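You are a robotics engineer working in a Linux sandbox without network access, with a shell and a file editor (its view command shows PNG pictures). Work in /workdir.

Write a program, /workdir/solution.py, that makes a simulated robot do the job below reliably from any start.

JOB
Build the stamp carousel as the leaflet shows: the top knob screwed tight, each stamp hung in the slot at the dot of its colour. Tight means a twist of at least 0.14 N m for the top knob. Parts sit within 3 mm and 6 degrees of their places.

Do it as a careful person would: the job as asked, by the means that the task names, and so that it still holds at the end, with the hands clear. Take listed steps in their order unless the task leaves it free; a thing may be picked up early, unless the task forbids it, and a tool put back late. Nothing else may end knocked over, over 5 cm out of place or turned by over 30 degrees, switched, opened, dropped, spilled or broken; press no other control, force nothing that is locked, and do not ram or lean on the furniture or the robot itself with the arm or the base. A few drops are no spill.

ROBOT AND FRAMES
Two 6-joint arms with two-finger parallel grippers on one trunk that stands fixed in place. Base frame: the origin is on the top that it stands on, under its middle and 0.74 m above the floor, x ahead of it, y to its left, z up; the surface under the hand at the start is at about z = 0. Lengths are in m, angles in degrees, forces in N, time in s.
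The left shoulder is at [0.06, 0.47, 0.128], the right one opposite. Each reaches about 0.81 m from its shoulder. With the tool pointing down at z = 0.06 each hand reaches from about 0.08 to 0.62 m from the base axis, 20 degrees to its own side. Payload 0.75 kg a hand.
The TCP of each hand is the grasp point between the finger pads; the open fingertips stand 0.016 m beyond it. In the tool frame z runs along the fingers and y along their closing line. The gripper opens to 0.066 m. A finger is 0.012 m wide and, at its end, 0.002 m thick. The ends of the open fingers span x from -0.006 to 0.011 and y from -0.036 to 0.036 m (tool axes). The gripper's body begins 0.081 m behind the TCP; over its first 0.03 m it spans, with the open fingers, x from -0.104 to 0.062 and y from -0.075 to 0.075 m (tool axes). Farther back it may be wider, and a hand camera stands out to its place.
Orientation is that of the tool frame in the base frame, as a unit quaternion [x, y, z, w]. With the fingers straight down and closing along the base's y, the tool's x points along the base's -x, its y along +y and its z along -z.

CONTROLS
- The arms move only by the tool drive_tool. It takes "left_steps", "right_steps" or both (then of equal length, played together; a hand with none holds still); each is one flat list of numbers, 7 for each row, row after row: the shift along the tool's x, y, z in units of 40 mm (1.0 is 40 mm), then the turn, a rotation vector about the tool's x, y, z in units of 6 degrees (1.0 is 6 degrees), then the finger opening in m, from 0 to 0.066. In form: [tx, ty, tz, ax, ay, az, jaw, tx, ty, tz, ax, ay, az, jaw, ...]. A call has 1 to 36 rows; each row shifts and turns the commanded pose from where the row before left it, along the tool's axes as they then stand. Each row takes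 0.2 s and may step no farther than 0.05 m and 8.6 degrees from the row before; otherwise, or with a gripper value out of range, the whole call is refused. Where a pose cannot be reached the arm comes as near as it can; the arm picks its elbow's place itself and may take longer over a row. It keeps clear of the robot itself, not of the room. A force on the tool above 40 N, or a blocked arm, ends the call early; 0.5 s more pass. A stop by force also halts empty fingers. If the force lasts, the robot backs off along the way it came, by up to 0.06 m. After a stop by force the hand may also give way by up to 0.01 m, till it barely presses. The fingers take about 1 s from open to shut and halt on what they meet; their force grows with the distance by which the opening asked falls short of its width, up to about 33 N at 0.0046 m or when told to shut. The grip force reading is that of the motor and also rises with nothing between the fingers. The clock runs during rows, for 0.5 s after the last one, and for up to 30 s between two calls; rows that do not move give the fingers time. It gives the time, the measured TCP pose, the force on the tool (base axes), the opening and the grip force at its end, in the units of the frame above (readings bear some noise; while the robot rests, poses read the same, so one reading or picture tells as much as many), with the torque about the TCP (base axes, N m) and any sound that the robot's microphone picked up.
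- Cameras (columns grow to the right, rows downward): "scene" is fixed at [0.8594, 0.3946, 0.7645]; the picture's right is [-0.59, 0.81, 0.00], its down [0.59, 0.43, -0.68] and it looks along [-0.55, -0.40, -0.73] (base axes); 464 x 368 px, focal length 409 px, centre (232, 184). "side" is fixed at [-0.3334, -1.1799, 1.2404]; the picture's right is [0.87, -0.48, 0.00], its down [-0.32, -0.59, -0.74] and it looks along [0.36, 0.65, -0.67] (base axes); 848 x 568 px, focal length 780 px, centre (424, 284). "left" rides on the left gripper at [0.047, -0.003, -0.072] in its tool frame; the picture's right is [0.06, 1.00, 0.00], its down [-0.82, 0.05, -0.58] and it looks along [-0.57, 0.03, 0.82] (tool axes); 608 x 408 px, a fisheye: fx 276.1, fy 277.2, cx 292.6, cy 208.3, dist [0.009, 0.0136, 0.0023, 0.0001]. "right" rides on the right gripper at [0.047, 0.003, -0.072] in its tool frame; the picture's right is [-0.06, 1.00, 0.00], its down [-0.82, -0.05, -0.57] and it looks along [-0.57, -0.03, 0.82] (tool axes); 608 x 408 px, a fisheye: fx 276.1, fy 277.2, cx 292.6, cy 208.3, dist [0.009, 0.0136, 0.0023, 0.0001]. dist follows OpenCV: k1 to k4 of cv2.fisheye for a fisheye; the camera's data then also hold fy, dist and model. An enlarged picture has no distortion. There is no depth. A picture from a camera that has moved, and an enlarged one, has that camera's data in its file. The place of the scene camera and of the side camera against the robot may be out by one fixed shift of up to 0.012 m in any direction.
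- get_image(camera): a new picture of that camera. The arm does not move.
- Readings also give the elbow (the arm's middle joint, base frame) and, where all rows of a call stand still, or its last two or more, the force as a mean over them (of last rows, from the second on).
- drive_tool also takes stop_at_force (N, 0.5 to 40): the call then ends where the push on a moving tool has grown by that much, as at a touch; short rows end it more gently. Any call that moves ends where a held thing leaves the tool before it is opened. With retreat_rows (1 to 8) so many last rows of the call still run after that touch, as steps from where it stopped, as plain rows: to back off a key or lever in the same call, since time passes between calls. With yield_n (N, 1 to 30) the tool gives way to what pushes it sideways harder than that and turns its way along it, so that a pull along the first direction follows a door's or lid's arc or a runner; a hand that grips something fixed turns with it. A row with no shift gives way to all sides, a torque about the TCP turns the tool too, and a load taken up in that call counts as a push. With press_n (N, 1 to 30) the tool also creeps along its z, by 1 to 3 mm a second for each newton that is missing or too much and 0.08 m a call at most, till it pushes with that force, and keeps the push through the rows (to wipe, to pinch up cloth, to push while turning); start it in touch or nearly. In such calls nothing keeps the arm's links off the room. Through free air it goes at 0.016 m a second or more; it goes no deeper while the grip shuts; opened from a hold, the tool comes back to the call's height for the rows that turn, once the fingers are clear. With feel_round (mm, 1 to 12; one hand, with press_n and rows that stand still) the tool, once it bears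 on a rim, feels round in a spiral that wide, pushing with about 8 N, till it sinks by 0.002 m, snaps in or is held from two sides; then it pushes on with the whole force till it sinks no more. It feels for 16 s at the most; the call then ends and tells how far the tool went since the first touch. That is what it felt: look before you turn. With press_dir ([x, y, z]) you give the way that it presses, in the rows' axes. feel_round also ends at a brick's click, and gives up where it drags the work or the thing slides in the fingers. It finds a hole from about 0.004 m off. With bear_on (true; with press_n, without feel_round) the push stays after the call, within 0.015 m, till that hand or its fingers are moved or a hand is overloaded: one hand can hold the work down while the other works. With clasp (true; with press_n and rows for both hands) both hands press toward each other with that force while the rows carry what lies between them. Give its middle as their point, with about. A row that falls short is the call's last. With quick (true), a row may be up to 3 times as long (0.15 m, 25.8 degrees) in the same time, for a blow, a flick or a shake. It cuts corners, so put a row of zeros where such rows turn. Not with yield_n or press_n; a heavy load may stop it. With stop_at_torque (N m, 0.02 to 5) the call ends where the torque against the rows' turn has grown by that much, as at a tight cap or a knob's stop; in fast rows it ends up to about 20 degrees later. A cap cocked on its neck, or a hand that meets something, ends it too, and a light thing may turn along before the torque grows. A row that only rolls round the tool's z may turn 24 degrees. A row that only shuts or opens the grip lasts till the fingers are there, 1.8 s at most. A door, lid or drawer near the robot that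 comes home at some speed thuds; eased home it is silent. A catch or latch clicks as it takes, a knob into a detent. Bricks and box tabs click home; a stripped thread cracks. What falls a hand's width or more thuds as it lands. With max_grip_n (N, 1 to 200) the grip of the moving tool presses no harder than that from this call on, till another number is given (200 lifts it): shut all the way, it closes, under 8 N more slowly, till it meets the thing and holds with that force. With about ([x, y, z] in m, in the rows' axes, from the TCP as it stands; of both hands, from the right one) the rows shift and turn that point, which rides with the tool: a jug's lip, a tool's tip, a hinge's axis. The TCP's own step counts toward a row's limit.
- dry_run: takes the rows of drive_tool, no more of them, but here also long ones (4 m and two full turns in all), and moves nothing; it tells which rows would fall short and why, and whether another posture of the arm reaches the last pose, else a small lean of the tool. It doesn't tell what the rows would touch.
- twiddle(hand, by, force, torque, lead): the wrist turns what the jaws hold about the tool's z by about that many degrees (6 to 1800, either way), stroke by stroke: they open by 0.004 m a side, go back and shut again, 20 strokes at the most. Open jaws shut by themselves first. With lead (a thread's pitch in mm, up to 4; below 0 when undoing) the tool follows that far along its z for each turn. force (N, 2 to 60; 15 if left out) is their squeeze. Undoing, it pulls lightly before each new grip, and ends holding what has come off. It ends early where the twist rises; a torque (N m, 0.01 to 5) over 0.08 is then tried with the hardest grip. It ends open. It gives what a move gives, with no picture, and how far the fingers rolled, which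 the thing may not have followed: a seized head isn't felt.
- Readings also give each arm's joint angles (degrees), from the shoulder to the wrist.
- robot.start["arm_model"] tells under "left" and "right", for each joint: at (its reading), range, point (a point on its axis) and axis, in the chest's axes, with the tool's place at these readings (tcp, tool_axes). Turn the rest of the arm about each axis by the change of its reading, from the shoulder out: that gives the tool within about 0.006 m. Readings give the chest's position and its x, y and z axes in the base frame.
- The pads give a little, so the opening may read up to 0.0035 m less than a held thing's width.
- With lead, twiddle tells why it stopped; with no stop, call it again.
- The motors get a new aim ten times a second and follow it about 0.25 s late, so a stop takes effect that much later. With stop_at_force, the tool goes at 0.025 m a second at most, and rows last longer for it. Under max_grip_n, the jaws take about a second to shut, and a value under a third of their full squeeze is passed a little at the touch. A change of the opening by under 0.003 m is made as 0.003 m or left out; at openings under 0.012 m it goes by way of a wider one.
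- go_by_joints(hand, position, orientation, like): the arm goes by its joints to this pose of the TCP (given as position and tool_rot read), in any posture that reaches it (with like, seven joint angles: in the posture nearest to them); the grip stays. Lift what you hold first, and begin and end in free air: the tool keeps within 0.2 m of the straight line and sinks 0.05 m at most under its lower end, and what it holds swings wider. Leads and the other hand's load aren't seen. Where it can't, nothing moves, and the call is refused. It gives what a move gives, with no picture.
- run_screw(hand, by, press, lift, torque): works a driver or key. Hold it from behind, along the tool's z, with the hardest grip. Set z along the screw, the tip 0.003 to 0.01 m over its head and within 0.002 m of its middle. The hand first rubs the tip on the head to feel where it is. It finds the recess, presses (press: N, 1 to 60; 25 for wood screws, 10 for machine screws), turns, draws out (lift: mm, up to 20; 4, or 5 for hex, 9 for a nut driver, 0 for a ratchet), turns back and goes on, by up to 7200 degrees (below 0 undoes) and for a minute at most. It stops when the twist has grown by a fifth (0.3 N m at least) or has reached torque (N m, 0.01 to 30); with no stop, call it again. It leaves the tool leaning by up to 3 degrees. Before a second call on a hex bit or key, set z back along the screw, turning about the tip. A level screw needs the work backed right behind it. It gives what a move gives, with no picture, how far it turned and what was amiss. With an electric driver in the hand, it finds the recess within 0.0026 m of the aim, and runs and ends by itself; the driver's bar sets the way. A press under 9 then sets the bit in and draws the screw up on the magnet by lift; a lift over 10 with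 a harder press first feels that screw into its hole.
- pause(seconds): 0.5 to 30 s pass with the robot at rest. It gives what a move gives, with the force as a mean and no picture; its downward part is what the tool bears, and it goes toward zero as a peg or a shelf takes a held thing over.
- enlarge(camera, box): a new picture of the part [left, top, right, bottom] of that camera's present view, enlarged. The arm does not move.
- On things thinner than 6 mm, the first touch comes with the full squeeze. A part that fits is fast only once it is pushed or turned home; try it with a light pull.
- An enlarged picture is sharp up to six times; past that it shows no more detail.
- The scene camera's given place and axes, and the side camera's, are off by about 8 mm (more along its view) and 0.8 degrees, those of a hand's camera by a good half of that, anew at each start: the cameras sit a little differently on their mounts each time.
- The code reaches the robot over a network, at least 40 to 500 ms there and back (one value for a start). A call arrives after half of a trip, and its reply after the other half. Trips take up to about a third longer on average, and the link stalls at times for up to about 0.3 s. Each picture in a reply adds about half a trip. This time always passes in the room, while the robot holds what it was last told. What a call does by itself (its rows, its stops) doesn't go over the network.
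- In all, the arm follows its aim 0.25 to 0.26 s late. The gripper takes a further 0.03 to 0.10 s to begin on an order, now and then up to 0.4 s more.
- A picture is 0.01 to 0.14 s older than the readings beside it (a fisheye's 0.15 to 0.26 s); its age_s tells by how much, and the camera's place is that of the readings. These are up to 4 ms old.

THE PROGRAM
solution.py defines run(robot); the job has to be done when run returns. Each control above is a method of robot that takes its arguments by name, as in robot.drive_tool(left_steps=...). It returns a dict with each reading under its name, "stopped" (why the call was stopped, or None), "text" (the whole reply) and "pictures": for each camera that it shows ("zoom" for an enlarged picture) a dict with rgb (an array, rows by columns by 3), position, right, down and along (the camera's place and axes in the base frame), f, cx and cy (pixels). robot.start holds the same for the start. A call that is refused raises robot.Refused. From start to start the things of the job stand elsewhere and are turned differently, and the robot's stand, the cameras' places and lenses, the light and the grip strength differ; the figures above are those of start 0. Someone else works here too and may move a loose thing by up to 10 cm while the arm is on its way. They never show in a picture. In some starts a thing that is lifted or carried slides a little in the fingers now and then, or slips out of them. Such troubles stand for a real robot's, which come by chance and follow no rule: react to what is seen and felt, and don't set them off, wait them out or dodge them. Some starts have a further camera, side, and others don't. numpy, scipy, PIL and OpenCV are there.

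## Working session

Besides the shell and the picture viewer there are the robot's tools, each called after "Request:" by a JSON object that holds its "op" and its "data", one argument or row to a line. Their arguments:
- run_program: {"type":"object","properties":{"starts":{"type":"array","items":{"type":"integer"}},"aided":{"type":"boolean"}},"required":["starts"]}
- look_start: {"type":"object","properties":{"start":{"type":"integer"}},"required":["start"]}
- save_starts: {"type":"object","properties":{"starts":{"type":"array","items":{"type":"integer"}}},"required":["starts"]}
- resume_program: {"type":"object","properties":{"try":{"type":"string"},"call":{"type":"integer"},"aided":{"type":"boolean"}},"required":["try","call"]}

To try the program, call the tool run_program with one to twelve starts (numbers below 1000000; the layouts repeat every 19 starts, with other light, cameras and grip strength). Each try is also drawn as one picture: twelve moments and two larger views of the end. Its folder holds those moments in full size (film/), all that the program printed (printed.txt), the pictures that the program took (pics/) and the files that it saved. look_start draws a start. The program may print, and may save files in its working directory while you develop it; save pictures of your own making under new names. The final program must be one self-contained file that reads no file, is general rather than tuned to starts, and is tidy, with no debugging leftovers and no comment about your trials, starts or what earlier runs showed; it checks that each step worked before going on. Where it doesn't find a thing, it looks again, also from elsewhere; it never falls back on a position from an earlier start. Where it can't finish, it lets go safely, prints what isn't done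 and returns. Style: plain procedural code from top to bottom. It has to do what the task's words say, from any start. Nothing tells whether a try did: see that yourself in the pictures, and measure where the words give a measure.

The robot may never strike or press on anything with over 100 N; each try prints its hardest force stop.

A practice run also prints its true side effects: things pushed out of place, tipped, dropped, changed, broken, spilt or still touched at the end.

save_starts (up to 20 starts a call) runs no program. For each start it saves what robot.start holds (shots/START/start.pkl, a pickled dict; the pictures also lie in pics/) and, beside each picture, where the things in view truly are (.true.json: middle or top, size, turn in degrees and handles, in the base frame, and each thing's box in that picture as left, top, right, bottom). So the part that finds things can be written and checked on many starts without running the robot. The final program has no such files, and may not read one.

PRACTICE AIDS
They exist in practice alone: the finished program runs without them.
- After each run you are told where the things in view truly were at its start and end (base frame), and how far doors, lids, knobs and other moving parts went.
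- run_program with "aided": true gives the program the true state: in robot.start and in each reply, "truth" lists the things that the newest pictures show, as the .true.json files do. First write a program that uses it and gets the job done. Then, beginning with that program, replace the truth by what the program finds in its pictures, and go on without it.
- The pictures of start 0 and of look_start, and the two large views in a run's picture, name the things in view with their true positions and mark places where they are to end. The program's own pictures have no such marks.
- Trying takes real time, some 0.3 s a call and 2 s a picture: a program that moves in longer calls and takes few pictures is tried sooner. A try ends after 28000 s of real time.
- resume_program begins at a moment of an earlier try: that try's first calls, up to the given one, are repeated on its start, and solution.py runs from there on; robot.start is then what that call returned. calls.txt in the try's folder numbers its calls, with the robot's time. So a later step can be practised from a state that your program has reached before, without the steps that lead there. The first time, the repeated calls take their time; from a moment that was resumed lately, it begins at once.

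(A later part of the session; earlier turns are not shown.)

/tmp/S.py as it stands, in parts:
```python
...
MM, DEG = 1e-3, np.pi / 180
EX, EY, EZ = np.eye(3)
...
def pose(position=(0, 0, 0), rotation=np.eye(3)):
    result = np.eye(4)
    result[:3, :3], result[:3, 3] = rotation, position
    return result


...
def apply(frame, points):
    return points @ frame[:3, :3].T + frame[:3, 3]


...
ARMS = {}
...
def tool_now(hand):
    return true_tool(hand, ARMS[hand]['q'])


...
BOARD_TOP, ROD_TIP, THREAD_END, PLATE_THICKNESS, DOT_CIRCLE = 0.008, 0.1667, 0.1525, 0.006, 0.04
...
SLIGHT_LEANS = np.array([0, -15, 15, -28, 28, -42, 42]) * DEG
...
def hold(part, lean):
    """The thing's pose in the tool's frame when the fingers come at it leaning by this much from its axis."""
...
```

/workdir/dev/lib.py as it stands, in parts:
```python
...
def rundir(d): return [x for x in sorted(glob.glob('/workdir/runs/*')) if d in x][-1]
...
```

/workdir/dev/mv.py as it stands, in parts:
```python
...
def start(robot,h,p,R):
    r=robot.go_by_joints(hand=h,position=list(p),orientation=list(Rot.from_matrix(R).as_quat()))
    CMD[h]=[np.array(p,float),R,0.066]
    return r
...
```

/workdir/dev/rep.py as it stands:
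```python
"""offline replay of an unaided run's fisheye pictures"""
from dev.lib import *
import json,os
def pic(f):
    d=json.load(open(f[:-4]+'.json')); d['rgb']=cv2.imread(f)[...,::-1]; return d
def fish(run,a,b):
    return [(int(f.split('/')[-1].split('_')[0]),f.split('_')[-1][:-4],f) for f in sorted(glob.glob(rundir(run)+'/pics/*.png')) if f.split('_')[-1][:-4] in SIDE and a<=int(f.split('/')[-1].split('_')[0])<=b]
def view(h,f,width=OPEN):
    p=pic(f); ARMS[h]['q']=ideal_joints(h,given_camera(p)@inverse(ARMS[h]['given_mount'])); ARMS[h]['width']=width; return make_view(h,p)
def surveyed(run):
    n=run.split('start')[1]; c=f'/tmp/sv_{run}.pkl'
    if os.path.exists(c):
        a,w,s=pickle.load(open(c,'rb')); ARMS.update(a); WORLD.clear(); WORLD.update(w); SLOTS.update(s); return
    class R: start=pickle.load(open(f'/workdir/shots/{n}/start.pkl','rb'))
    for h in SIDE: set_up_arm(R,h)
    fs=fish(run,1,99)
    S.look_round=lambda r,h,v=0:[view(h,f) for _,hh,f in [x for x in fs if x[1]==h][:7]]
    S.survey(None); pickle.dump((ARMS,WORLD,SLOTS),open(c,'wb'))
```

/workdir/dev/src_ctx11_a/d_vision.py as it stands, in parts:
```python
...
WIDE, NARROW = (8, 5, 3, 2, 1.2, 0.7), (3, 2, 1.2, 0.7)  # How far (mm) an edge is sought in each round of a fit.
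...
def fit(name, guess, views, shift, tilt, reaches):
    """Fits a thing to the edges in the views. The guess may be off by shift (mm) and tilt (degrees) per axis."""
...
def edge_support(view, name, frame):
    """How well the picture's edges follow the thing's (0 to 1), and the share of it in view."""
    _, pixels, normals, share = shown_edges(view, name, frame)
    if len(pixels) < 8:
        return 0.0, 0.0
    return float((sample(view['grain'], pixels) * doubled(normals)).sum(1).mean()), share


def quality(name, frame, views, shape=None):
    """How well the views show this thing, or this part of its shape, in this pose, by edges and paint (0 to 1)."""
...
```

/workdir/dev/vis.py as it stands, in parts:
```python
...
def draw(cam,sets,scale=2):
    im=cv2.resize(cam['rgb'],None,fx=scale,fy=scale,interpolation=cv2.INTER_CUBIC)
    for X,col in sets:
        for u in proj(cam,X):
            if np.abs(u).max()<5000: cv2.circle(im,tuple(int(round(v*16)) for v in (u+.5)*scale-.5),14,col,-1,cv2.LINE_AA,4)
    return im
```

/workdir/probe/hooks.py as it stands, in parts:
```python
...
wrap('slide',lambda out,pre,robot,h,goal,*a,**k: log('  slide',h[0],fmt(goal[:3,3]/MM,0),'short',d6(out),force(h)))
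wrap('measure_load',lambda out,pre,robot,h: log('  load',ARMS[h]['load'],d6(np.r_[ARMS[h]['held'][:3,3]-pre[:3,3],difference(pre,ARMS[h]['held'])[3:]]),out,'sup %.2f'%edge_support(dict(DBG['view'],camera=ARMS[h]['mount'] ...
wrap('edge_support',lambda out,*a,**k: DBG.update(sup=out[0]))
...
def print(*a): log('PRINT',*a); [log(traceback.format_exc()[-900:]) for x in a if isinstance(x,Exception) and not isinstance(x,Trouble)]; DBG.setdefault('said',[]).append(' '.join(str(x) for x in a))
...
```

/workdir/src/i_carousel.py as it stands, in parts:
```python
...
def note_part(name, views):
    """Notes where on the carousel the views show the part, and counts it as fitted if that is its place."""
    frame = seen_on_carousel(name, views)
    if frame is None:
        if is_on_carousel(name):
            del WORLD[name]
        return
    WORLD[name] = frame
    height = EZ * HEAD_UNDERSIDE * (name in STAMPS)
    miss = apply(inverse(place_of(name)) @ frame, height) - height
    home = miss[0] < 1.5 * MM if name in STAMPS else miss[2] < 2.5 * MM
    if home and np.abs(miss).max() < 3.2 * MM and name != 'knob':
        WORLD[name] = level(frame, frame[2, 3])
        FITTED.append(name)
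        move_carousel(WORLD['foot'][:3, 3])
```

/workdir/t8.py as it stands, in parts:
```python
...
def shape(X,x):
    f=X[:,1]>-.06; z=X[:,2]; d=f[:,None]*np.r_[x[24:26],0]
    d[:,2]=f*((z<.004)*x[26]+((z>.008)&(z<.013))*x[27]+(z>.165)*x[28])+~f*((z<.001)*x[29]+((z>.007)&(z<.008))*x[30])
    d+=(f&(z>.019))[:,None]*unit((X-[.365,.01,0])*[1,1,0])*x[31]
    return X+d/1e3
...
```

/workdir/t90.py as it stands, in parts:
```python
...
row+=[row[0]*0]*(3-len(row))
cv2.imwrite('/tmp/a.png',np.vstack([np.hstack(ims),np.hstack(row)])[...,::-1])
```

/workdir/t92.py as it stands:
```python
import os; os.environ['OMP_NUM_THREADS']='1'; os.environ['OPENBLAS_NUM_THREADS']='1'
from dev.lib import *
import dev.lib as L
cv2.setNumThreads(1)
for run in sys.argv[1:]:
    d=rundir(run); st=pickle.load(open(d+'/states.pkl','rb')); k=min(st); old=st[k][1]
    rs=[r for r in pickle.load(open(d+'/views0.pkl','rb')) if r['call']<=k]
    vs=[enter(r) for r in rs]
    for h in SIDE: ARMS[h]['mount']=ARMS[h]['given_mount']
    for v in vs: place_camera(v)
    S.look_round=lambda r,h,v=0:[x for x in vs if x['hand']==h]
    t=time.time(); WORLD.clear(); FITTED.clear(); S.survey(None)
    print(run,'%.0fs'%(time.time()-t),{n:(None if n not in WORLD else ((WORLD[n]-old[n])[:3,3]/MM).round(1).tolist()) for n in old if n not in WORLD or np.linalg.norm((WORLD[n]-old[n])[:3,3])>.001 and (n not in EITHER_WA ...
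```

```bash
cd /workdir && sed -n '/^def look_closely/,/^def /p;/^def fit(/,/^def /p' src/d_vision.py | head -70; cat > t107.py <<'E'
from dev.rep import *
run='061_start274'; surveyed(run); h='left'; arm=ARMS[h]; P=rundir(run)+'/pics/%03d_zoom.png'
def rod(a,b):
    vs=[view(h,P%k,.019) for k in (a,b)]
    fits=[fit('tip',pose(s)@pose((.2395,-.045,0)),vs,(5,5,2),.01,(*WIDE,.4,.3)) for s in np.vstack([np.zeros(3),np.eye(3),-np.eye(3)])*4*MM]
    f=max(fits,key=lambda f:quality('tip',f,vs)); print('rod',apply(f,EZ*ROD_TIP)/MM,quality('tip',f,vs)); return f
ims=[]
for pre,rd,ks in (((74,77),(85,87),(82,89,96,103,111,119,127,133)),((267,269),(279,281),(277,283,290,292))):
    foot=rod(*rd); held=hold('column',0)
    v=dict(view(h,P%ks[0],.019),camera=arm['mount'])
    held=max((fit('column',hold('column',l),[v],(2,.7,2),(2,4,4),(*NARROW,.5)) for l in SLIGHT_LEANS),key=lambda f:edge_support(v,'column',f)[0])
    for k in ks:
        w=view(h,P%k,.019); v=dict(w,camera=arm['mount'])
        held=fit('column',held,[v],(2,.7,2),(2,4,4),(*NARROW,.5)); F=tool_now(h)@held
        print(k,'held',held[:3,3]/MM,held[:3,2],'sup %.2f'%edge_support(v,'column',held)[0],'vs tip (tool axes)',(F[:3,3]-apply(foot,EZ*ROD_TIP))@tool_now(h)[:3,:3]/MM,'z %.1f'%(F[2,3]/MM))
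        if k in (82,89,96,283): ims.append(draw(v,[('column',held)])[120:560,170:440])
cv2.imwrite('/tmp/a.png',cv2.resize(np.hstack(ims),None,fx=1.4,fy=1.4)[...,::-1])
E
python t107.py
```

```text
def look_closely(robot, hand, point, radius):
    """An enlarged picture of what lies within the radius of a point."""
    lens, camera = ARMS[hand]['lens'], tool_now(hand) @ ARMS[hand]['mount']
    half = np.clip(lens['focal'][0] * radius / np.linalg.norm(point - camera[:3, 3]), 45, 150)
    centre = np.clip(project(lens, point, camera), half, lens['size'] - half)
    box = np.round(np.r_[centre - half, centre + half]).astype(int).tolist()
    return make_view(hand, robot.enlarge(camera=hand, box=box)['pictures']['zoom'])


def grain(lab, blur, faint):
def fit(name, guess, views, shift, tilt, reaches):
    """Fits a thing to the edges in the views. The guess may be off by shift (mm) and tilt (degrees) per axis."""
    spread = np.r_[np.broadcast_to(shift, 3) * MM, np.broadcast_to(tilt, 3) * DEG]
    frame = guess
    for reach in reaches:
        matches = [m for m in (match_edges(view, name, frame, reach * MM) for view in views) if m]
        if not matches:
            return guess
        slope, gap, weight, blur = (np.concatenate([m[key] for m in matches])
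                                    for key in ('slope', 'gap', 'weight', 'blur'))
        step, back = np.zeros(6), difference(frame, guess)
        for _ in range(5):
            trust = 0.1 * weight / (blur ** 2 + (gap - slope @ step) ** 2)
            step = np.linalg.solve(slope.T @ (slope * trust[:, None]) + np.diag(spread ** -2),
                                   slope.T @ (trust * gap) + back / spread ** 2)
        frame = nudge(frame, step)
    return frame


def edge_support(view, name, frame):Traceback (most recent call last):
  File "/workdir/t107.py", line 2, in <module>
    run='061_start274'; surveyed(run); h='left'; arm=ARMS[h]; P=rundir(run)+'/pics/%03d_zoom.png'
                        ~~~~~~~~^^^^^
  File "/workdir/dev/rep.py", line 18, in surveyed
    S.survey(None); pickle.dump((ARMS,WORLD,SLOTS),open(c,'wb'))
    ~~~~~~~~^^^^^^
TypeError: survey() missing 1 required positional argument: 'variation'
```

View /tmp/a.png

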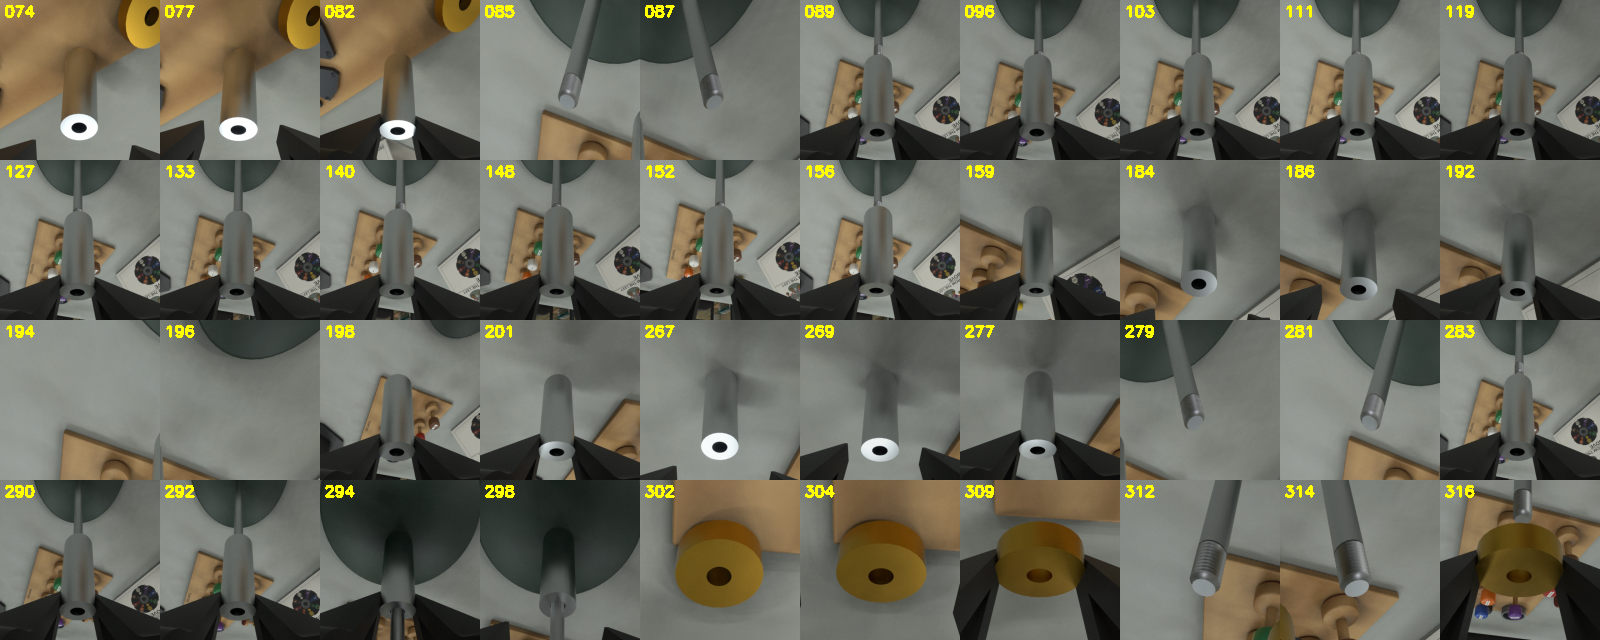

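```bash
cd /workdir && sed -i 's/S.survey(None)/S.survey(None,0)/' dev/rep.py t92.py && python t107.py
```

```text
rod [246.39 -46.4  168.15] 0.8033890083259638
82 held [30.93  0.07 57.91] [-0.47  0.   -0.88] sup 0.94 vs tip (tool axes) [242.24 314.98  20.83] z 33.8
89 held [31.03  0.05 57.77] [-0.47  0.   -0.88] sup 0.82 vs tip (tool axes) [ -6.04  -0.48 -11.34] z 181.0
96 held [31.49  0.1  57.45] [-0.48  0.   -0.88] sup 0.85 vs tip (tool axes) [-1.38 -0.95  2.1 ] z 167.0
103 held [31.56  0.09 57.39] [-0.48  0.   -0.88] sup 0.82 vs tip (tool axes) [-0.15  1.58  1.18] z 167.2
111 held [31.84  0.09 57.26] [-0.49  0.   -0.87] sup 0.83 vs tip (tool axes) [-0.77  1.55  1.33] z 167.4
119 held [31.88  0.11 57.23] [-0.49  0.   -0.87] sup 0.84 vs tip (tool axes) [-0.44 -1.04  1.81] z 166.8
127 held [33.67  0.11 56.15] [-0.52  0.   -0.85] sup 0.83 vs tip (tool axes) [-0.61  0.53  2.23] z 166.5
133 held [33.96  0.11 55.93] [-0.53  0.   -0.85] sup 0.85 vs tip (tool axes) [ 1.89 -0.28  2.58] z 165.0
rod [240.   -42.48 167.14] 0.8078146291308128
277 held [29.    0.17 57.73] [-0.46 -0.   -0.89] sup 0.92 vs tip (tool axes) [ -29.94 -101.78  184.78] z 16.0
283 held [29.04  0.15 57.58] [-0.46 -0.   -0.89] sup 0.84 vs tip (tool axes) [ -7.37  -0.9  -14.47] z 183.4
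290 held [29.19  0.19 57.54] [-0.46 -0.   -0.89] sup 0.85 vs tip (tool axes) [3.94 0.41 7.3 ] z 158.9
292 held [29.16  0.21 57.54] [-0.46 -0.   -0.89] sup 0.87 vs tip (tool axes) [ 9.93  0.33 20.16] z 144.7
```

```bash
cd /workdir && python - <<'E'
import cv2,glob,numpy as np
r=[]
for s in (270,266):
    F=sorted(glob.glob(f'runs/061_start{s}/pics/*.png')); k=''.join('z' if 'zoom' in f else f.split('_')[-1][0] for f in F); print(s,k[:110])
    i=k.index('l'*7,25); 
    j=i
    while k[j]=='l': j+=1
    print([f.split('/')[-1][:3] for f in F[i-2:j+2]])
    sel=[j-9,j-8,j-1,j] if s==270 else [k.index('z'+'l'*7+'z')+d for d in (0,8)]
    for n in sel:
        im=cv2.imread(F[n]); im=cv2.resize(im,(im.shape[1]*200//im.shape[0],200),interpolation=cv2.INTER_AREA); cv2.putText(im,f'{s} '+F[n].split('/')[-1][:3],(4,16),0,.5,(0,255,255),2); r.append(im)
cv2.imwrite('/tmp/b.png',np.hstack(r))
E
```

```text
270 lrsslllllllrrrrrrrrrrzzzzzzzzzlzzzzzzzzzzzzzlzlllzzlllllllllllzzzzzzzzzlzzzzzzzzzzrzzzzzzzzzzzzzzzzzrzzzzrzrzr
['167', '170', '172', '178', '180', '183', '186', '189', '192', '194', '196', '200', '202', '207', '209']
266 lrsslllllllrrrrrrrrrrzzzzzzzzzlzzzzzzzzzzlzlllzzlllllllzllllllzzzzzzzzzzlzzzzzzzzzzzzrzzzzzzzzzzzzzzzzzrzzzzrz
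['150', '152', '154', '162', '167', '169', '173', '175', '178', '182', '185']
```

View /tmp/b.png

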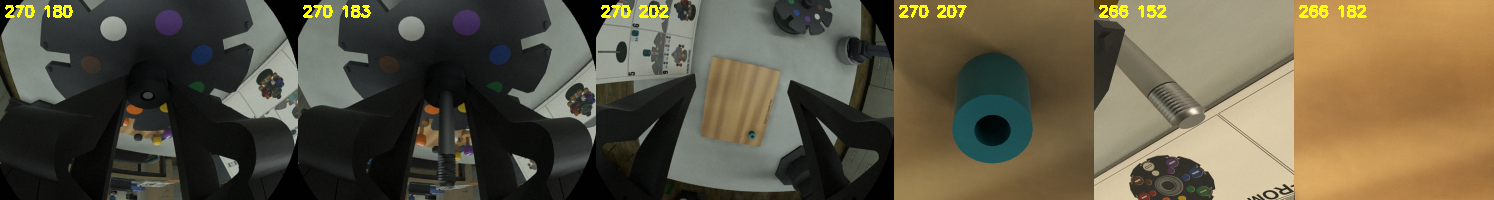

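```bash
cd /workdir && cat > e.py <<'E'
from dev.ed import *
sub('i_carousel.py','miss[0] < 1.5 * MM','miss[0] < 1.2 * MM')
E
python e.py; cat src/*.py > solution.py && cp solution.py dev/solution_062.py && diff dev/solution_061.py solution.py
```

```text
1499c1499
<     home = miss[0] < 1.5 * MM if name in STAMPS else miss[2] < 2.5 * MM
---
>     home = miss[0] < 1.2 * MM if name in STAMPS else miss[2] < 2.5 * MM
```

Request:
{"op": "run_program", "data": {
  "starts": [276,277,278,279,280,281,282,283,284,285],
  "aided": false
}}

```text
start 276: the program ran to its end; ended at 1176 s after 656 calls; force stops 0; side effects: none; picture: runs/063_start276/film.png
truly, at the start (base frame, m): carousel foot middle [0.315, 0.06, 0.083], turned -90.0 degrees; chrome column middle [0.371, 0.4, 0.038], turned -28.0 degrees; brass bearing middle [0.294, 0.396, 0.013], turned -105.0 degrees; slotted plate middle [0.271, 0.286, 0.02], turned -105.0 degrees; teal collar middle [0.236, 0.412, 0.018], turned -105.0 degrees; clip dish middle [0.37, -0.343, 0.018], turned 48.0 degrees; round stamp middle [0.35, -0.15, 0.04], turned -90.0 degrees; round stamp middle [0.252, -0.207, 0.04], turned -105.0 degrees; round stamp middle [0.365, -0.271, 0.04], turned 6.0 degrees; round stamp middle [0.27, -0.092, 0.04], turned -90.0 degrees; round stamp middle [0.232, -0.276, 0.04], turned 104.0 degrees; round stamp middle [0.35, -0.208, 0.04], turned -90.0 degrees; round stamp middle [0.27, -0.15, 0.04], turned -90.0 degrees; round stamp middle [0.35, -0.092, 0.04], turned -90.0 degrees; top knob middle [0.294, -0.419, 0.011], turned 109.0 degrees; leaflet middle [0.56, 0.085, 0.133], turned -91.0 degrees
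truly, at the end (base frame, m): carousel foot middle [0.208, 0.003, 0.083], turned -96.0 degrees; chrome column middle [0.209, 0.003, 0.05], turned -108.0 degrees; brass bearing middle [0.209, 0.002, 0.085], turned -108.0 degrees; slotted plate middle [0.209, 0.003, 0.102], turned -132.0 degrees; teal collar middle [0.209, 0.003, 0.124], turned -149.0 degrees; clip dish middle [0.209, 0.003, 0.144], turned 68.0 degrees; round stamp middle [0.166, -0.042, 0.083], turned -88.0 degrees; round stamp middle [0.212, -0.059, 0.083], turned -64.0 degrees; round stamp middle [0.255, -0.038, 0.083], turned 111.0 degrees; round stamp middle [0.272, 0.007, 0.083], turned 133.0 degrees; round stamp middle [0.25, 0.047, 0.083], turned -77.0 degrees; round stamp middle [0.205, 0.064, 0.083], turned 137.0 degrees; round stamp middle [0.162, 0.045, 0.083], turned 166.0 degrees; round stamp middle [0.147, 0.001, 0.083], turned -137.0 degrees; top knob middle [0.208, 0.003, 0.166], turned -72.0 degrees; carousel parts board middle [0.274, 0.319, 0.004], turned -105.0 degrees
The carousel is built.

start 277: the program ran to its end; ended at 1212 s after 654 calls; force stops 0; side effects: none; picture: runs/063_start277/film.png
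truly, at the start (base frame, m): carousel foot middle [0.365, 0.01, 0.083], turned -90.0 degrees; chrome column middle [0.394, 0.404, 0.01], turned 177.0 degrees; brass bearing middle [0.341, 0.325, 0.013], turned -87.0 degrees; slotted plate middle [0.353, 0.213, 0.02], turned -87.0 degrees; teal collar middle [0.281, 0.322, 0.018], turned -87.0 degrees; clip dish middle [0.4, -0.388, 0.018], turned -90.0 degrees; round stamp middle [0.4, -0.2, 0.04], turned -90.0 degrees; round stamp middle [0.32, -0.258, 0.04], turned -90.0 degrees; round stamp middle [0.505, -0.277, 0.013], turned -89.0 degrees; round stamp middle [0.32, -0.142, 0.04], turned -90.0 degrees; round stamp middle [0.305, -0.325, 0.04], turned 44.0 degrees; round stamp middle [0.4, -0.258, 0.04], turned -90.0 degrees; round stamp middle [0.32, -0.2, 0.04], turned -90.0 degrees; round stamp middle [0.4, -0.142, 0.04], turned -90.0 degrees; top knob middle [0.32, -0.388, 0.019], turned 0.0 degrees; stamp board middle [0.355, -0.27, 0.004], turned -90.0 degrees
truly, at the end (base frame, m): carousel foot middle [0.234, -0.035, 0.083], turned -92.0 degrees; chrome column middle [0.235, -0.034, 0.05], turned -30.0 degrees; brass bearing middle [0.235, -0.035, 0.085], turned -45.0 degrees; slotted plate middle [0.235, -0.034, 0.102], turned -137.0 degrees; teal collar middle [0.235, -0.035, 0.124], turned -147.0 degrees; clip dish middle [0.235, -0.035, 0.144], turned -60.0 degrees; round stamp middle [0.19, -0.076, 0.083], turned -88.0 degrees; round stamp middle [0.234, -0.095, 0.083], turned -43.0 degrees; round stamp middle [0.277, -0.079, 0.083], turned 110.0 degrees; round stamp middle [0.297, -0.037, 0.083], turned 41.0 degrees; round stamp middle [0.28, 0.007, 0.083], turned -120.0 degrees; round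 stamp middle [0.237, 0.027, 0.083], turned 141.0 degrees; round stamp middle [0.192, 0.01, 0.083], turned 175.0 degrees; round stamp middle [0.173, -0.031, 0.083], turned -138.0 degrees; top knob middle [0.234, -0.035, 0.166], turned 8.0 degrees; stamp board middle [0.355, -0.27, 0.004], turned -90.0 degrees
The carousel is built.

start 278: the program ran to its end; ended at 1211 s after 581 calls; force stops 0; side effects: none; picture: runs/063_start278/film.png
truly, at the start (base frame, m): carousel foot middle [0.265, -0.04, 0.083], turned -90.0 degrees; chrome column middle [0.301, 0.268, 0.038], turned -109.0 degrees; brass bearing middle [0.355, 0.273, 0.01], turned 157.0 degrees; slotted plate middle [0.213, 0.178, 0.02], turned -109.0 degrees; teal collar middle [0.187, 0.306, 0.018], turned -109.0 degrees; clip dish middle [0.284, -0.481, 0.016], turned 53.0 degrees; round stamp middle [0.3, -0.25, 0.04], turned -90.0 degrees; round stamp middle [0.22, -0.308, 0.04], turned -90.0 degrees; round stamp middle [0.3, -0.366, 0.04], turned -90.0 degrees; round stamp middle [0.22, -0.192, 0.04], turned -90.0 degrees; round stamp middle [0.202, -0.378, 0.04], turned -103.0 degrees; round stamp middle [0.3, -0.308, 0.04], turned -90.0 degrees; round stamp middle [0.22, -0.25, 0.04], turned -90.0 degrees; round stamp middle [0.3, -0.192, 0.04], turned -90.0 degrees; top knob middle [0.22, -0.438, 0.019], turned 0.0 degrees; stamp board middle [0.255, -0.32, 0.004], turned -90.0 degrees
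truly, at the end (base frame, m): carousel foot middle [0.265, -0.039, 0.083], turned -91.0 degrees; chrome column middle [0.265, -0.039, 0.05], turned -101.0 degrees; brass bearing middle [0.265, -0.039, 0.085], turned 118.0 degrees; slotted plate middle [0.265, -0.039, 0.102], turned -136.0 degrees; teal collar middle [0.265, -0.039, 0.124], turned -156.0 degrees; clip dish middle [0.265, -0.04, 0.144], turned 179.0 degrees; round stamp middle [0.221, -0.081, 0.083], turned -94.0 degrees; round stamp middle [0.265, -0.101, 0.083], turned -52.0 degrees; round stamp middle [0.308, -0.083, 0.083], turned 19.0 degrees; round stamp middle [0.325, -0.04, 0.083], turned 22.0 degrees; round stamp middle [0.31, 0.004, 0.083], turned 80.0 degrees; round stamp middle [0.265, 0.022, 0.083], turned 137.0 degrees; round stamp middle [0.223, 0.005, 0.083], turned 165.0 degrees; round stamp middle [0.203, -0.037, 0.083], turned -145.0 degrees; top knob middle [0.265, -0.039, 0.166], turned 39.0 degrees; stamp board middle [0.255, -0.32, 0.004], turned -90.0 degrees
The carousel is built.

start 279: the program ran to its end; ended at 1127 s after 588 calls; force stops 0; side effects: none; picture: runs/063_start279/film.png
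truly, at the start (base frame, m): carousel foot middle [0.265, -0.04, 0.083], turned -90.0 degrees; chrome column middle [0.28, 0.308, 0.038], turned -100.0 degrees; brass bearing middle [0.305, 0.36, 0.01], turned -22.0 degrees; slotted plate middle [0.208, 0.205, 0.02], turned -100.0 degrees; teal collar middle [0.195, 0.359, 0.018], turned 131.0 degrees; clip dish middle [0.332, -0.438, 0.018], turned 54.0 degrees; round stamp middle [0.3, -0.25, 0.04], turned -90.0 degrees; round stamp middle [0.17, -0.313, 0.04], turned 161.0 degrees; round stamp middle [0.3, -0.366, 0.04], turned -90.0 degrees; round stamp middle [0.22, -0.192, 0.04], turned -90.0 degrees; round stamp middle [0.189, -0.4, 0.04], turned 176.0 degrees; round stamp middle [0.394, -0.353, 0.013], turned -66.0 degrees; round stamp middle [0.22, -0.25, 0.04], turned -90.0 degrees; round stamp middle [0.3, -0.192, 0.04], turned -90.0 degrees; top knob middle [0.253, -0.436, 0.019], turned -99.0 degrees; leaflet middle [0.502, -0.065, 0.133], turned -89.0 degrees
truly, at the end (base frame, m): carousel foot middle [0.265, -0.04, 0.083], turned -90.0 degrees; chrome column middle [0.266, -0.04, 0.05], turned -125.0 degrees; brass bearing middle [0.266, -0.04, 0.085], turned -152.0 degrees; slotted plate middle [0.266, -0.04, 0.102], turned -138.0 degrees; teal collar middle [0.266, -0.04, 0.124], turned 179.0 degrees; clip dish middle [0.266, -0.04, 0.144], turned 92.0 degrees; round stamp middle [0.221, -0.081, 0.083], turned -92.0 degrees; round stamp middle [0.263, -0.101, 0.083], turned -159.0 degrees; round stamp middle [0.307, -0.085, 0.083], turned 17.0 degrees; round stamp middle [0.328, -0.043, 0.083], turned 22.0 degrees; round stamp middle [0.312, 0.002, 0.083], turned 14.0 degrees; round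 stamp middle [0.268, 0.022, 0.083], turned 168.0 degrees; round stamp middle [0.224, 0.005, 0.083], turned 169.0 degrees; round stamp middle [0.204, -0.036, 0.083], turned -145.0 degrees; top knob middle [0.265, -0.04, 0.166], turned -48.0 degrees; stamp board middle [0.255, -0.32, 0.004], turned -90.0 degrees
The carousel is built.

start 280: the program ran to its end; ended at 1059 s after 585 calls; force stops 0; side effects: none; picture: runs/063_start280/film.png
truly, at the start (base frame, m): carousel foot middle [0.365, -0.09, 0.083], turned -90.0 degrees; chrome column middle [0.385, 0.26, 0.038], turned -77.0 degrees; brass bearing middle [0.386, 0.31, 0.011], turned -93.0 degrees; slotted plate middle [0.357, 0.138, 0.02], turned -77.0 degrees; teal collar middle [0.268, 0.233, 0.018], turned -77.0 degrees; clip dish middle [0.439, -0.412, 0.018], turned 93.0 degrees; round stamp middle [0.4, -0.3, 0.04], turned -90.0 degrees; round stamp middle [0.313, -0.398, 0.04], turned -82.0 degrees; round stamp middle [0.373, -0.431, 0.04], turned 8.0 degrees; round stamp middle [0.32, -0.242, 0.04], turned -90.0 degrees; round stamp middle [0.275, -0.465, 0.04], turned 170.0 degrees; round stamp middle [0.392, -0.351, 0.04], turned -151.0 degrees; round stamp middle [0.32, -0.3, 0.04], turned -90.0 degrees; round stamp middle [0.4, -0.242, 0.04], turned -90.0 degrees; top knob middle [0.337, -0.483, 0.019], turned 29.0 degrees; carousel parts board middle [0.344, 0.169, 0.004], turned -77.0 degrees
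truly, at the end (base frame, m): carousel foot middle [0.237, -0.05, 0.083], turned -92.0 degrees; chrome column middle [0.237, -0.05, 0.05], turned -108.0 degrees; brass bearing middle [0.237, -0.051, 0.085], turned 138.0 degrees; slotted plate middle [0.237, -0.051, 0.102], turned -136.0 degrees; teal collar middle [0.237, -0.051, 0.124], turned -138.0 degrees; clip dish middle [0.237, -0.051, 0.144], turned 124.0 degrees; round stamp middle [0.194, -0.093, 0.083], turned -72.0 degrees; round stamp middle [0.238, -0.112, 0.083], turned -9.0 degrees; round stamp middle [0.28, -0.094, 0.083], turned 137.0 degrees; round stamp middle [0.299, -0.051, 0.083], turned 51.0 degrees; round stamp middle [0.28, -0.008, 0.083], turned 31.0 degrees; round stamp middle [0.237, 0.01, 0.083], turned 80.0 degrees; round stamp middle [0.194, -0.008, 0.083], turned -172.0 degrees; round stamp middle [0.175, -0.049, 0.083], turned -132.0 degrees; top knob middle [0.237, -0.05, 0.166], turned 93.0 degrees; stamp board middle [0.355, -0.37, 0.004], turned -90.0 degrees
The carousel is built.

start 281: the program ran to its end; ended at 1035 s after 579 calls; force stops 0; side effects: none; picture: runs/063_start281/film.png
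truly, at the start (base frame, m): carousel foot middle [0.365, 0.01, 0.083], turned -90.0 degrees; chrome column middle [0.41, 0.385, 0.038], turned 35.0 degrees; brass bearing middle [0.334, 0.351, 0.013], turned -93.0 degrees; slotted plate middle [0.333, 0.238, 0.02], turned -93.0 degrees; teal collar middle [0.274, 0.355, 0.018], turned -93.0 degrees; clip dish middle [0.441, -0.352, 0.018], turned -9.0 degrees; round stamp middle [0.4, -0.2, 0.04], turned -90.0 degrees; round stamp middle [0.283, -0.249, 0.04], turned -146.0 degrees; round stamp middle [0.375, -0.316, 0.04], turned 34.0 degrees; round stamp middle [0.32, -0.142, 0.04], turned -90.0 degrees; round stamp middle [0.295, -0.314, 0.04], turned -17.0 degrees; round stamp middle [0.4, -0.258, 0.04], turned -90.0 degrees; round stamp middle [0.32, -0.2, 0.04], turned -90.0 degrees; round stamp middle [0.4, -0.142, 0.04], turned -90.0 degrees; top knob middle [0.33, -0.411, 0.019], turned 134.0 degrees; stamp board middle [0.355, -0.27, 0.004], turned -90.0 degrees
truly, at the end (base frame, m): carousel foot middle [0.235, -0.044, 0.083], turned -106.0 degrees; chrome column middle [0.236, -0.045, 0.05], turned -36.0 degrees; brass bearing middle [0.236, -0.044, 0.085], turned -52.0 degrees; slotted plate middle [0.236, -0.045, 0.102], turned -140.0 degrees; teal collar middle [0.236, -0.045, 0.124], turned -154.0 degrees; clip dish middle [0.236, -0.045, 0.144], turned 19.0 degrees; round stamp middle [0.189, -0.083, 0.083], turned -90.0 degrees; round stamp middle [0.231, -0.107, 0.083], turned -101.0 degrees; round stamp middle [0.275, -0.092, 0.083], turned 135.0 degrees; round stamp middle [0.297, -0.05, 0.083], turned -9.0 degrees; round stamp middle [0.283, -0.005, 0.083], turned 174.0 degrees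; round stamp middle [0.242, 0.017, 0.083], turned 147.0 degrees; round stamp middle [0.197, 0.002, 0.083], turned 171.0 degrees; round stamp middle [0.174, -0.038, 0.083], turned -139.0 degrees; top knob middle [0.235, -0.044, 0.166], turned -157.0 degrees; carousel parts board middle [0.329, 0.271, 0.004], turned -93.0 degrees
The carousel is built.

start 282: the program ran to its end; ended at 1292 s after 655 calls; force stops 0; side effects: none; picture: runs/063_start282/film.png
truly, at the start (base frame, m): carousel foot middle [0.315, 0.01, 0.083], turned -90.0 degrees; chrome column middle [0.342, 0.342, 0.038], turned -108.0 degrees; brass bearing middle [0.358, 0.382, 0.013], turned -173.0 degrees; slotted plate middle [0.256, 0.251, 0.02], turned -108.0 degrees; teal collar middle [0.228, 0.379, 0.018], turned -108.0 degrees; clip dish middle [0.332, -0.343, 0.018], turned 93.0 degrees; round stamp middle [0.35, -0.2, 0.04], turned -90.0 degrees; round stamp middle [0.231, -0.258, 0.04], turned -21.0 degrees; round stamp middle [0.452, -0.293, 0.013], turned 115.0 degrees; round stamp middle [0.27, -0.142, 0.04], turned -90.0 degrees; round stamp middle [0.27, -0.316, 0.04], turned -90.0 degrees; round stamp middle [0.35, -0.258, 0.04], turned -90.0 degrees; round stamp middle [0.27, -0.2, 0.04], turned -90.0 degrees; round stamp middle [0.35, -0.142, 0.04], turned -90.0 degrees; top knob middle [0.312, -0.417, 0.019], turned 106.0 degrees; stamp board middle [0.305, -0.27, 0.004], turned -90.0 degrees
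truly, at the end (base frame, m): carousel foot middle [0.214, -0.023, 0.083], turned -90.0 degrees; slotted plate middle [0.214, -0.024, 0.102], turned -135.0 degrees; teal collar middle [0.214, -0.024, 0.124], turned 98.0 degrees; clip dish middle [0.214, -0.024, 0.144], turned 136.0 degrees; round stamp middle [0.171, -0.066, 0.083], turned -82.0 degrees; round stamp middle [0.215, -0.085, 0.083], turned 22.0 degrees; round stamp middle [0.259, -0.066, 0.083], turned -122.0 degrees; round stamp middle [0.278, -0.024, 0.083], turned 15.0 degrees; round stamp middle [0.257, 0.021, 0.083], turned 99.0 degrees; round stamp middle [0.213, 0.037, 0.083], turned 138.0 degrees; round stamp middle [0.172, 0.02, 0.083], turned 170.0 degrees; round stamp middle [0.153, -0.023, 0.083], turned -131.0 degrees; top knob middle [0.214, -0.023, 0.166], turned 171.0 degrees; carousel parts board middle [0.261, 0.284, 0.004], turned -108.0 degrees; stamp board middle [0.305, -0.27, 0.004], turned -90.0 degrees
Trying again: no grip reached the bearing
The carousel is built.

start 283: the program ran to its end; ended at 1130 s after 540 calls; force stops 0; side effects: none; picture: runs/063_start283/film.png
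truly, at the start (base frame, m): carousel foot middle [0.265, -0.04, 0.083], turned -90.0 degrees; chrome column middle [0.3, 0.299, 0.038], turned -111.0 degrees; brass bearing middle [0.244, 0.32, 0.013], turned -111.0 degrees; slotted plate middle [0.209, 0.212, 0.02], turned -111.0 degrees; teal collar middle [0.188, 0.341, 0.018], turned -111.0 degrees; clip dish middle [0.336, -0.477, 0.016], turned 50.0 degrees; round stamp middle [0.3, -0.25, 0.04], turned -90.0 degrees; round stamp middle [0.22, -0.308, 0.04], turned -90.0 degrees; round stamp middle [0.393, -0.383, 0.013], turned 112.0 degrees; round stamp middle [0.22, -0.192, 0.04], turned -90.0 degrees; round stamp middle [0.181, -0.367, 0.04], turned 83.0 degrees; round stamp middle [0.28, -0.342, 0.04], turned -175.0 degrees; round stamp middle [0.22, -0.25, 0.04], turned -90.0 degrees; round stamp middle [0.3, -0.192, 0.04], turned -90.0 degrees; top knob middle [0.24, -0.445, 0.019], turned 111.0 degrees; leaflet middle [0.504, -0.023, 0.133], turned -88.0 degrees
truly, at the end (base frame, m): carousel foot middle [0.264, -0.04, 0.083], turned -90.0 degrees; chrome column middle [0.265, -0.04, 0.05], turned -121.0 degrees; brass bearing middle [0.265, -0.04, 0.085], turned -48.0 degrees; slotted plate middle [0.265, -0.04, 0.102], turned -141.0 degrees; teal collar middle [0.265, -0.04, 0.124], turned -71.0 degrees; clip dish middle [0.265, -0.04, 0.144], turned 176.0 degrees; round stamp middle [0.218, -0.078, 0.083], turned -88.0 degrees; round stamp middle [0.258, -0.101, 0.083], turned -45.0 degrees; round stamp middle [0.304, -0.087, 0.083], turned 57.0 degrees; round stamp middle [0.327, -0.047, 0.083], turned 28.0 degrees; round stamp middle [0.314, -0.002, 0.083], turned -92.0 degrees; round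 stamp middle [0.27, 0.021, 0.083], turned 58.0 degrees; round stamp middle [0.226, 0.01, 0.083], turned 165.0 degrees; round stamp middle [0.202, -0.032, 0.083], turned -143.0 degrees; top knob middle [0.264, -0.04, 0.166], turned 171.0 degrees; stamp board middle [0.255, -0.32, 0.004], turned -90.0 degrees
The carousel is built.

start 284: the program ran to its end; ended at 1208 s after 534 calls; force stops 0; side effects: none; picture: runs/063_start284/film.png
truly, at the start (base frame, m): carousel foot middle [0.365, 0.01, 0.083], turned -90.0 degrees; chrome column middle [0.38, 0.344, 0.038], turned -80.0 degrees; brass bearing middle [0.422, 0.381, 0.01], turned -129.0 degrees; slotted plate middle [0.346, 0.223, 0.02], turned -80.0 degrees; teal collar middle [0.261, 0.323, 0.018], turned -80.0 degrees; clip dish middle [0.393, -0.432, 0.016], turned -124.0 degrees; round stamp middle [0.4, -0.2, 0.04], turned -90.0 degrees; round stamp middle [0.295, -0.279, 0.04], turned -167.0 degrees; round stamp middle [0.428, -0.332, 0.04], turned 41.0 degrees; round stamp middle [0.32, -0.142, 0.04], turned -90.0 degrees; round stamp middle [0.203, -0.383, 0.032], turned 71.0 degrees; round stamp middle [0.385, -0.256, 0.04], turned -96.0 degrees; round stamp middle [0.32, -0.2, 0.04], turned -90.0 degrees; round stamp middle [0.4, -0.142, 0.04], turned -90.0 degrees; top knob middle [0.32, -0.388, 0.019], turned 0.0 degrees; stamp board middle [0.355, -0.27, 0.004], turned -90.0 degrees
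truly, at the end (base frame, m): carousel foot middle [0.237, -0.03, 0.083], turned -97.0 degrees; chrome column middle [0.238, -0.029, 0.05], turned -146.0 degrees; brass bearing middle [0.238, -0.03, 0.085], turned 173.0 degrees; slotted plate middle [0.238, -0.03, 0.102], turned -135.0 degrees; teal collar middle [0.238, -0.03, 0.124], turned -137.0 degrees; clip dish middle [0.238, -0.03, 0.144], turned 1.0 degrees; round stamp middle [0.195, -0.073, 0.083], turned -78.0 degrees; round stamp middle [0.238, -0.092, 0.083], turned -110.0 degrees; round stamp middle [0.282, -0.072, 0.083], turned 159.0 degrees; round stamp middle [0.301, -0.031, 0.083], turned 41.0 degrees; round stamp middle [0.283, 0.014, 0.083], turned -101.0 degrees; round stamp middle [0.237, 0.032, 0.083], turned 133.0 degrees; round stamp middle [0.194, 0.016, 0.083], turned 177.0 degrees; round stamp middle [0.176, -0.029, 0.083], turned -135.0 degrees; top knob middle [0.237, -0.03, 0.166], turned 51.0 degrees; stamp board middle [0.355, -0.27, 0.004], turned -90.0 degrees
The carousel is built.

start 285: the program ran to its end; ended at 1476 s after 698 calls; force stops 0; side effects: none; picture: runs/063_start285/film.png
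truly, at the start (base frame, m): carousel foot middle [0.365, -0.04, 0.083], turned -90.0 degrees; chrome column middle [0.417, 0.337, 0.038], turned -154.0 degrees; brass bearing middle [0.461, 0.354, 0.005], turned -52.0 degrees; slotted plate middle [0.325, 0.228, 0.02], turned -94.0 degrees; teal collar middle [0.266, 0.345, 0.018], turned -94.0 degrees; clip dish middle [0.389, -0.438, 0.018], turned -134.0 degrees; round stamp middle [0.4, -0.25, 0.04], turned -90.0 degrees; round stamp middle [0.3, -0.336, 0.04], turned 42.0 degrees; round stamp middle [0.4, -0.366, 0.04], turned -90.0 degrees; round stamp middle [0.32, -0.192, 0.04], turned -90.0 degrees; round stamp middle [0.223, -0.407, 0.013], turned -67.0 degrees; round stamp middle [0.493, -0.308, 0.013], turned 87.0 degrees; round stamp middle [0.32, -0.25, 0.04], turned -90.0 degrees; round stamp middle [0.4, -0.192, 0.04], turned -90.0 degrees; top knob middle [0.32, -0.438, 0.019], turned 0.0 degrees; stamp board middle [0.355, -0.32, 0.004], turned -90.0 degrees
truly, at the end (base frame, m): carousel foot middle [0.243, -0.043, 0.083], turned -90.0 degrees; chrome column middle [0.244, -0.043, 0.05], turned 150.0 degrees; brass bearing middle [0.244, -0.043, 0.085], turned -102.0 degrees; slotted plate middle [0.244, -0.043, 0.102], turned -140.0 degrees; teal collar middle [0.244, -0.043, 0.124], turned -139.0 degrees; clip dish middle [0.244, -0.043, 0.144], turned -121.0 degrees; round stamp middle [0.197, -0.082, 0.083], turned -84.0 degrees; round stamp middle [0.239, -0.103, 0.083], turned 101.0 degrees; round stamp middle [0.284, -0.089, 0.083], turned 30.0 degrees; round stamp middle [0.306, -0.048, 0.083], turned 36.0 degrees; round stamp middle [0.292, -0.003, 0.083], turned 2.0 degrees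; round stamp middle [0.248, 0.018, 0.083], turned 87.0 degrees; round stamp middle [0.204, 0.004, 0.083], turned 177.0 degrees; round stamp middle [0.181, -0.037, 0.083], turned -140.0 degrees; top knob middle [0.243, -0.043, 0.166], turned 122.0 degrees; stamp board middle [0.355, -0.32, 0.004], turned -90.0 degrees
Trying again: stopped in row 5 (left hand): the held thing left the tool; the commanded pose is now the measured one
Trying again: the knob is not where it was
Trying again: the blue stamp sits badly in the fingers
The carousel is built.
```

```bash
cd /workdir && cmp solution.py dev/solution_062.py && echo same; cat > t103.py <<'E'
import numpy as np
D={276:([.209,.003],-132,[[0.166,-0.042],[0.212,-0.059],[0.255,-0.038],[0.272,0.007],[0.25,0.047],[0.205,0.064],[0.162,0.045],[0.147,0.001]]),
277:([.235,-.034],-137,[[0.19,-0.076],[0.234,-0.095],[0.277,-0.079],[0.297,-0.037],[0.28,0.007],[0.237,0.027],[0.192,0.01],[0.173,-0.031]]),
278:([.265,-.039],-136,[[0.221,-0.081],[0.265,-0.101],[0.308,-0.083],[0.325,-0.04],[0.31,0.004],[0.265,0.022],[0.223,0.005],[0.203,-0.037]]),
279:([.266,-.04],-138,[[0.221,-0.081],[0.263,-0.101],[0.307,-0.085],[0.328,-0.043],[0.312,0.002],[0.268,0.022],[0.224,0.005],[0.204,-0.036]]),
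280:([.237,-.051],-136,[[0.194,-0.093],[0.238,-0.112],[0.28,-0.094],[0.299,-0.051],[0.28,-0.008],[0.237,0.01],[0.194,-0.008],[0.175,-0.049]]),
281:([.236,-.045],-140,[[0.189,-0.083],[0.231,-0.107],[0.275,-0.092],[0.297,-0.05],[0.283,-0.005],[0.242,0.017],[0.197,0.002],[0.174,-0.038]]),
282:([.214,-.024],-135,[[0.171,-0.066],[0.215,-0.085],[0.259,-0.066],[0.278,-0.024],[0.257,0.021],[0.213,0.037],[0.172,0.02],[0.153,-0.023]]),
283:([.265,-.04],-141,[[0.218,-0.078],[0.258,-0.101],[0.304,-0.087],[0.327,-0.047],[0.314,-0.002],[0.27,0.021],[0.226,0.01],[0.202,-0.032]]),
284:([.238,-.03],-135,[[0.195,-0.073],[0.238,-0.092],[0.282,-0.072],[0.301,-0.031],[0.283,0.014],[0.237,0.032],[0.194,0.016],[0.176,-0.029]]),
285:([.244,-.043],-140,[[0.197,-0.082],[0.239,-0.103],[0.284,-0.089],[0.306,-0.048],[0.292,-0.003],[0.248,0.018],[0.204,0.004],[0.181,-0.037]])}
for s,(c,a,P) in D.items():
    P=(np.array(P)-c)*1e3; A=np.radians(a+45*np.arange(8)); u=np.c_[np.cos(A),np.sin(A)]
    print(s,'worst stamp off by %.1f mm'%np.linalg.norm(P-62*u,axis=1).max())
E
python t103.py
python - <<'E'
import glob,re
for s in (282,285):
    F=sorted(glob.glob(f'runs/063_start{s}/pics/*.png')); k=''.join('z' if 'zoom' in f else f.split('_')[-1][0] for f in F); print(s,k)
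    print([(m.start(),m.end(),F[m.start()].split('/')[-1][:3]) for m in re.finditer('l{7,}|r{7,}',k)])
E
```

```text
same
276 worst stamp off by 2.1 mm
277 worst stamp off by 1.5 mm
278 worst stamp off by 2.0 mm
279 worst stamp off by 1.2 mm
280 worst stamp off by 2.3 mm
281 worst stamp off by 1.9 mm
282 worst stamp off by 2.2 mm
283 worst stamp off by 2.0 mm
284 worst stamp off by 2.2 mm
285 worst stamp off by 1.8 mm
282 lrsslllllllrrrrrrrlllzzzzzzzzzlzllllllzzzzzzzzzzlzlllzzlllllzzzzzzzzzlzzzzzzzzzzzrzzzzzzzzzzzzzzzzzzrzzzzrzrzrrzzzzzrzrzrrzzzzzrzrzrrzzzzzrzrzrrzzzzzrzrzrzrrzzzzzzzzzrzrzrrzzzzzrzrzrzrrzzzzzrzrzrrzzzzzzlzllzzzzlzllzzzzzzlzllzzz
[(4, 11, '010'), (11, 18, '031')]
285 lrsslllllllrrrrrrrrrrzzzzzzzzzzlzzzzzzzzzzlzllllllllllllzzllllllzzzzzzzzzlzzzzzzzzzzrzzzrrrrrrzzzzzzzzzzzzzzzzrzzzzrzrzrrzzzzzrzrzrrzzzzzzzzzrzrzrrzzzzrrrrrrzzzzzzzzzzzzrzrzrrzzzzzrzrzrrzzzzzrzrzrrzzzzzrzrzrrzzzzzrzrzrrzzzzzzlzllzzzzlzllzzz
[(4, 11, '010'), (11, 21, '031'), (44, 56, '143')]
```

```bash
cd /workdir && python - <<'E'
import cv2,glob,numpy as np
rows=[]
for s,sel in ((282,(30,31,33,34,35,38,39)),(285,(42,44,45,46,47,50,51)),(285,(52,53,87,94,147,148,149,150,157,158))):
    F=sorted(glob.glob(f'runs/063_start{s}/pics/*.png')); r=[]
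    for n in sel:
        im=cv2.imread(F[n]); im=cv2.resize(im,(im.shape[1]*170//im.shape[0],170),interpolation=cv2.INTER_AREA); cv2.putText(im,f'{s} '+F[n].split('/')[-1][:3],(4,16),0,.5,(0,255,255),2); r.append(im)
    rows.append(np.hstack(r))
w=max(r.shape[1] for r in rows)
cv2.imwrite('/tmp/b.png',np.vstack([np.pad(r,((0,0),(0,w-r.shape[1]),(0,0))) for r in rows]))
E
```

```text
(no output)
```

View /tmp/b.png

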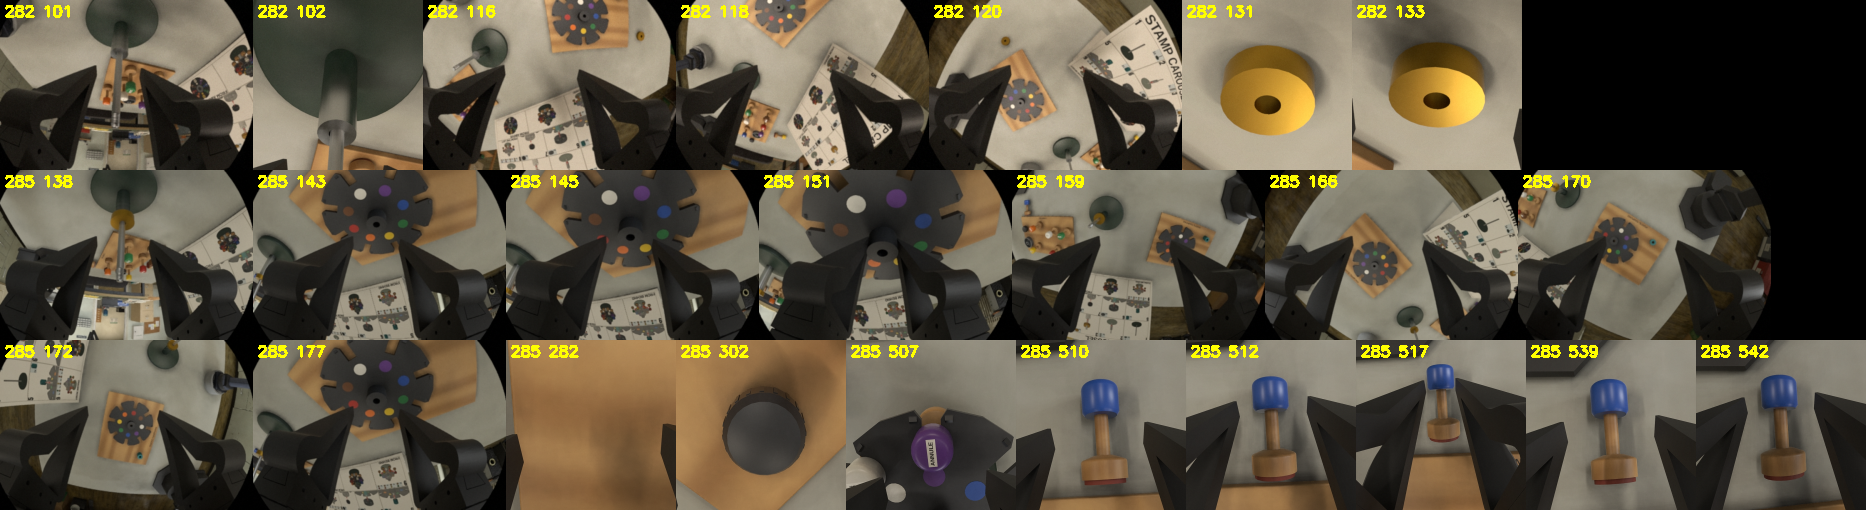

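Request:
{"op": "save_starts", "data": {
  "starts": [282]
}}

```text
shots/282: start.pkl, pics/000_scene.true.json, pics/000_right.true.json, pics/000_left.true.json, pics/000_side.true.json
```

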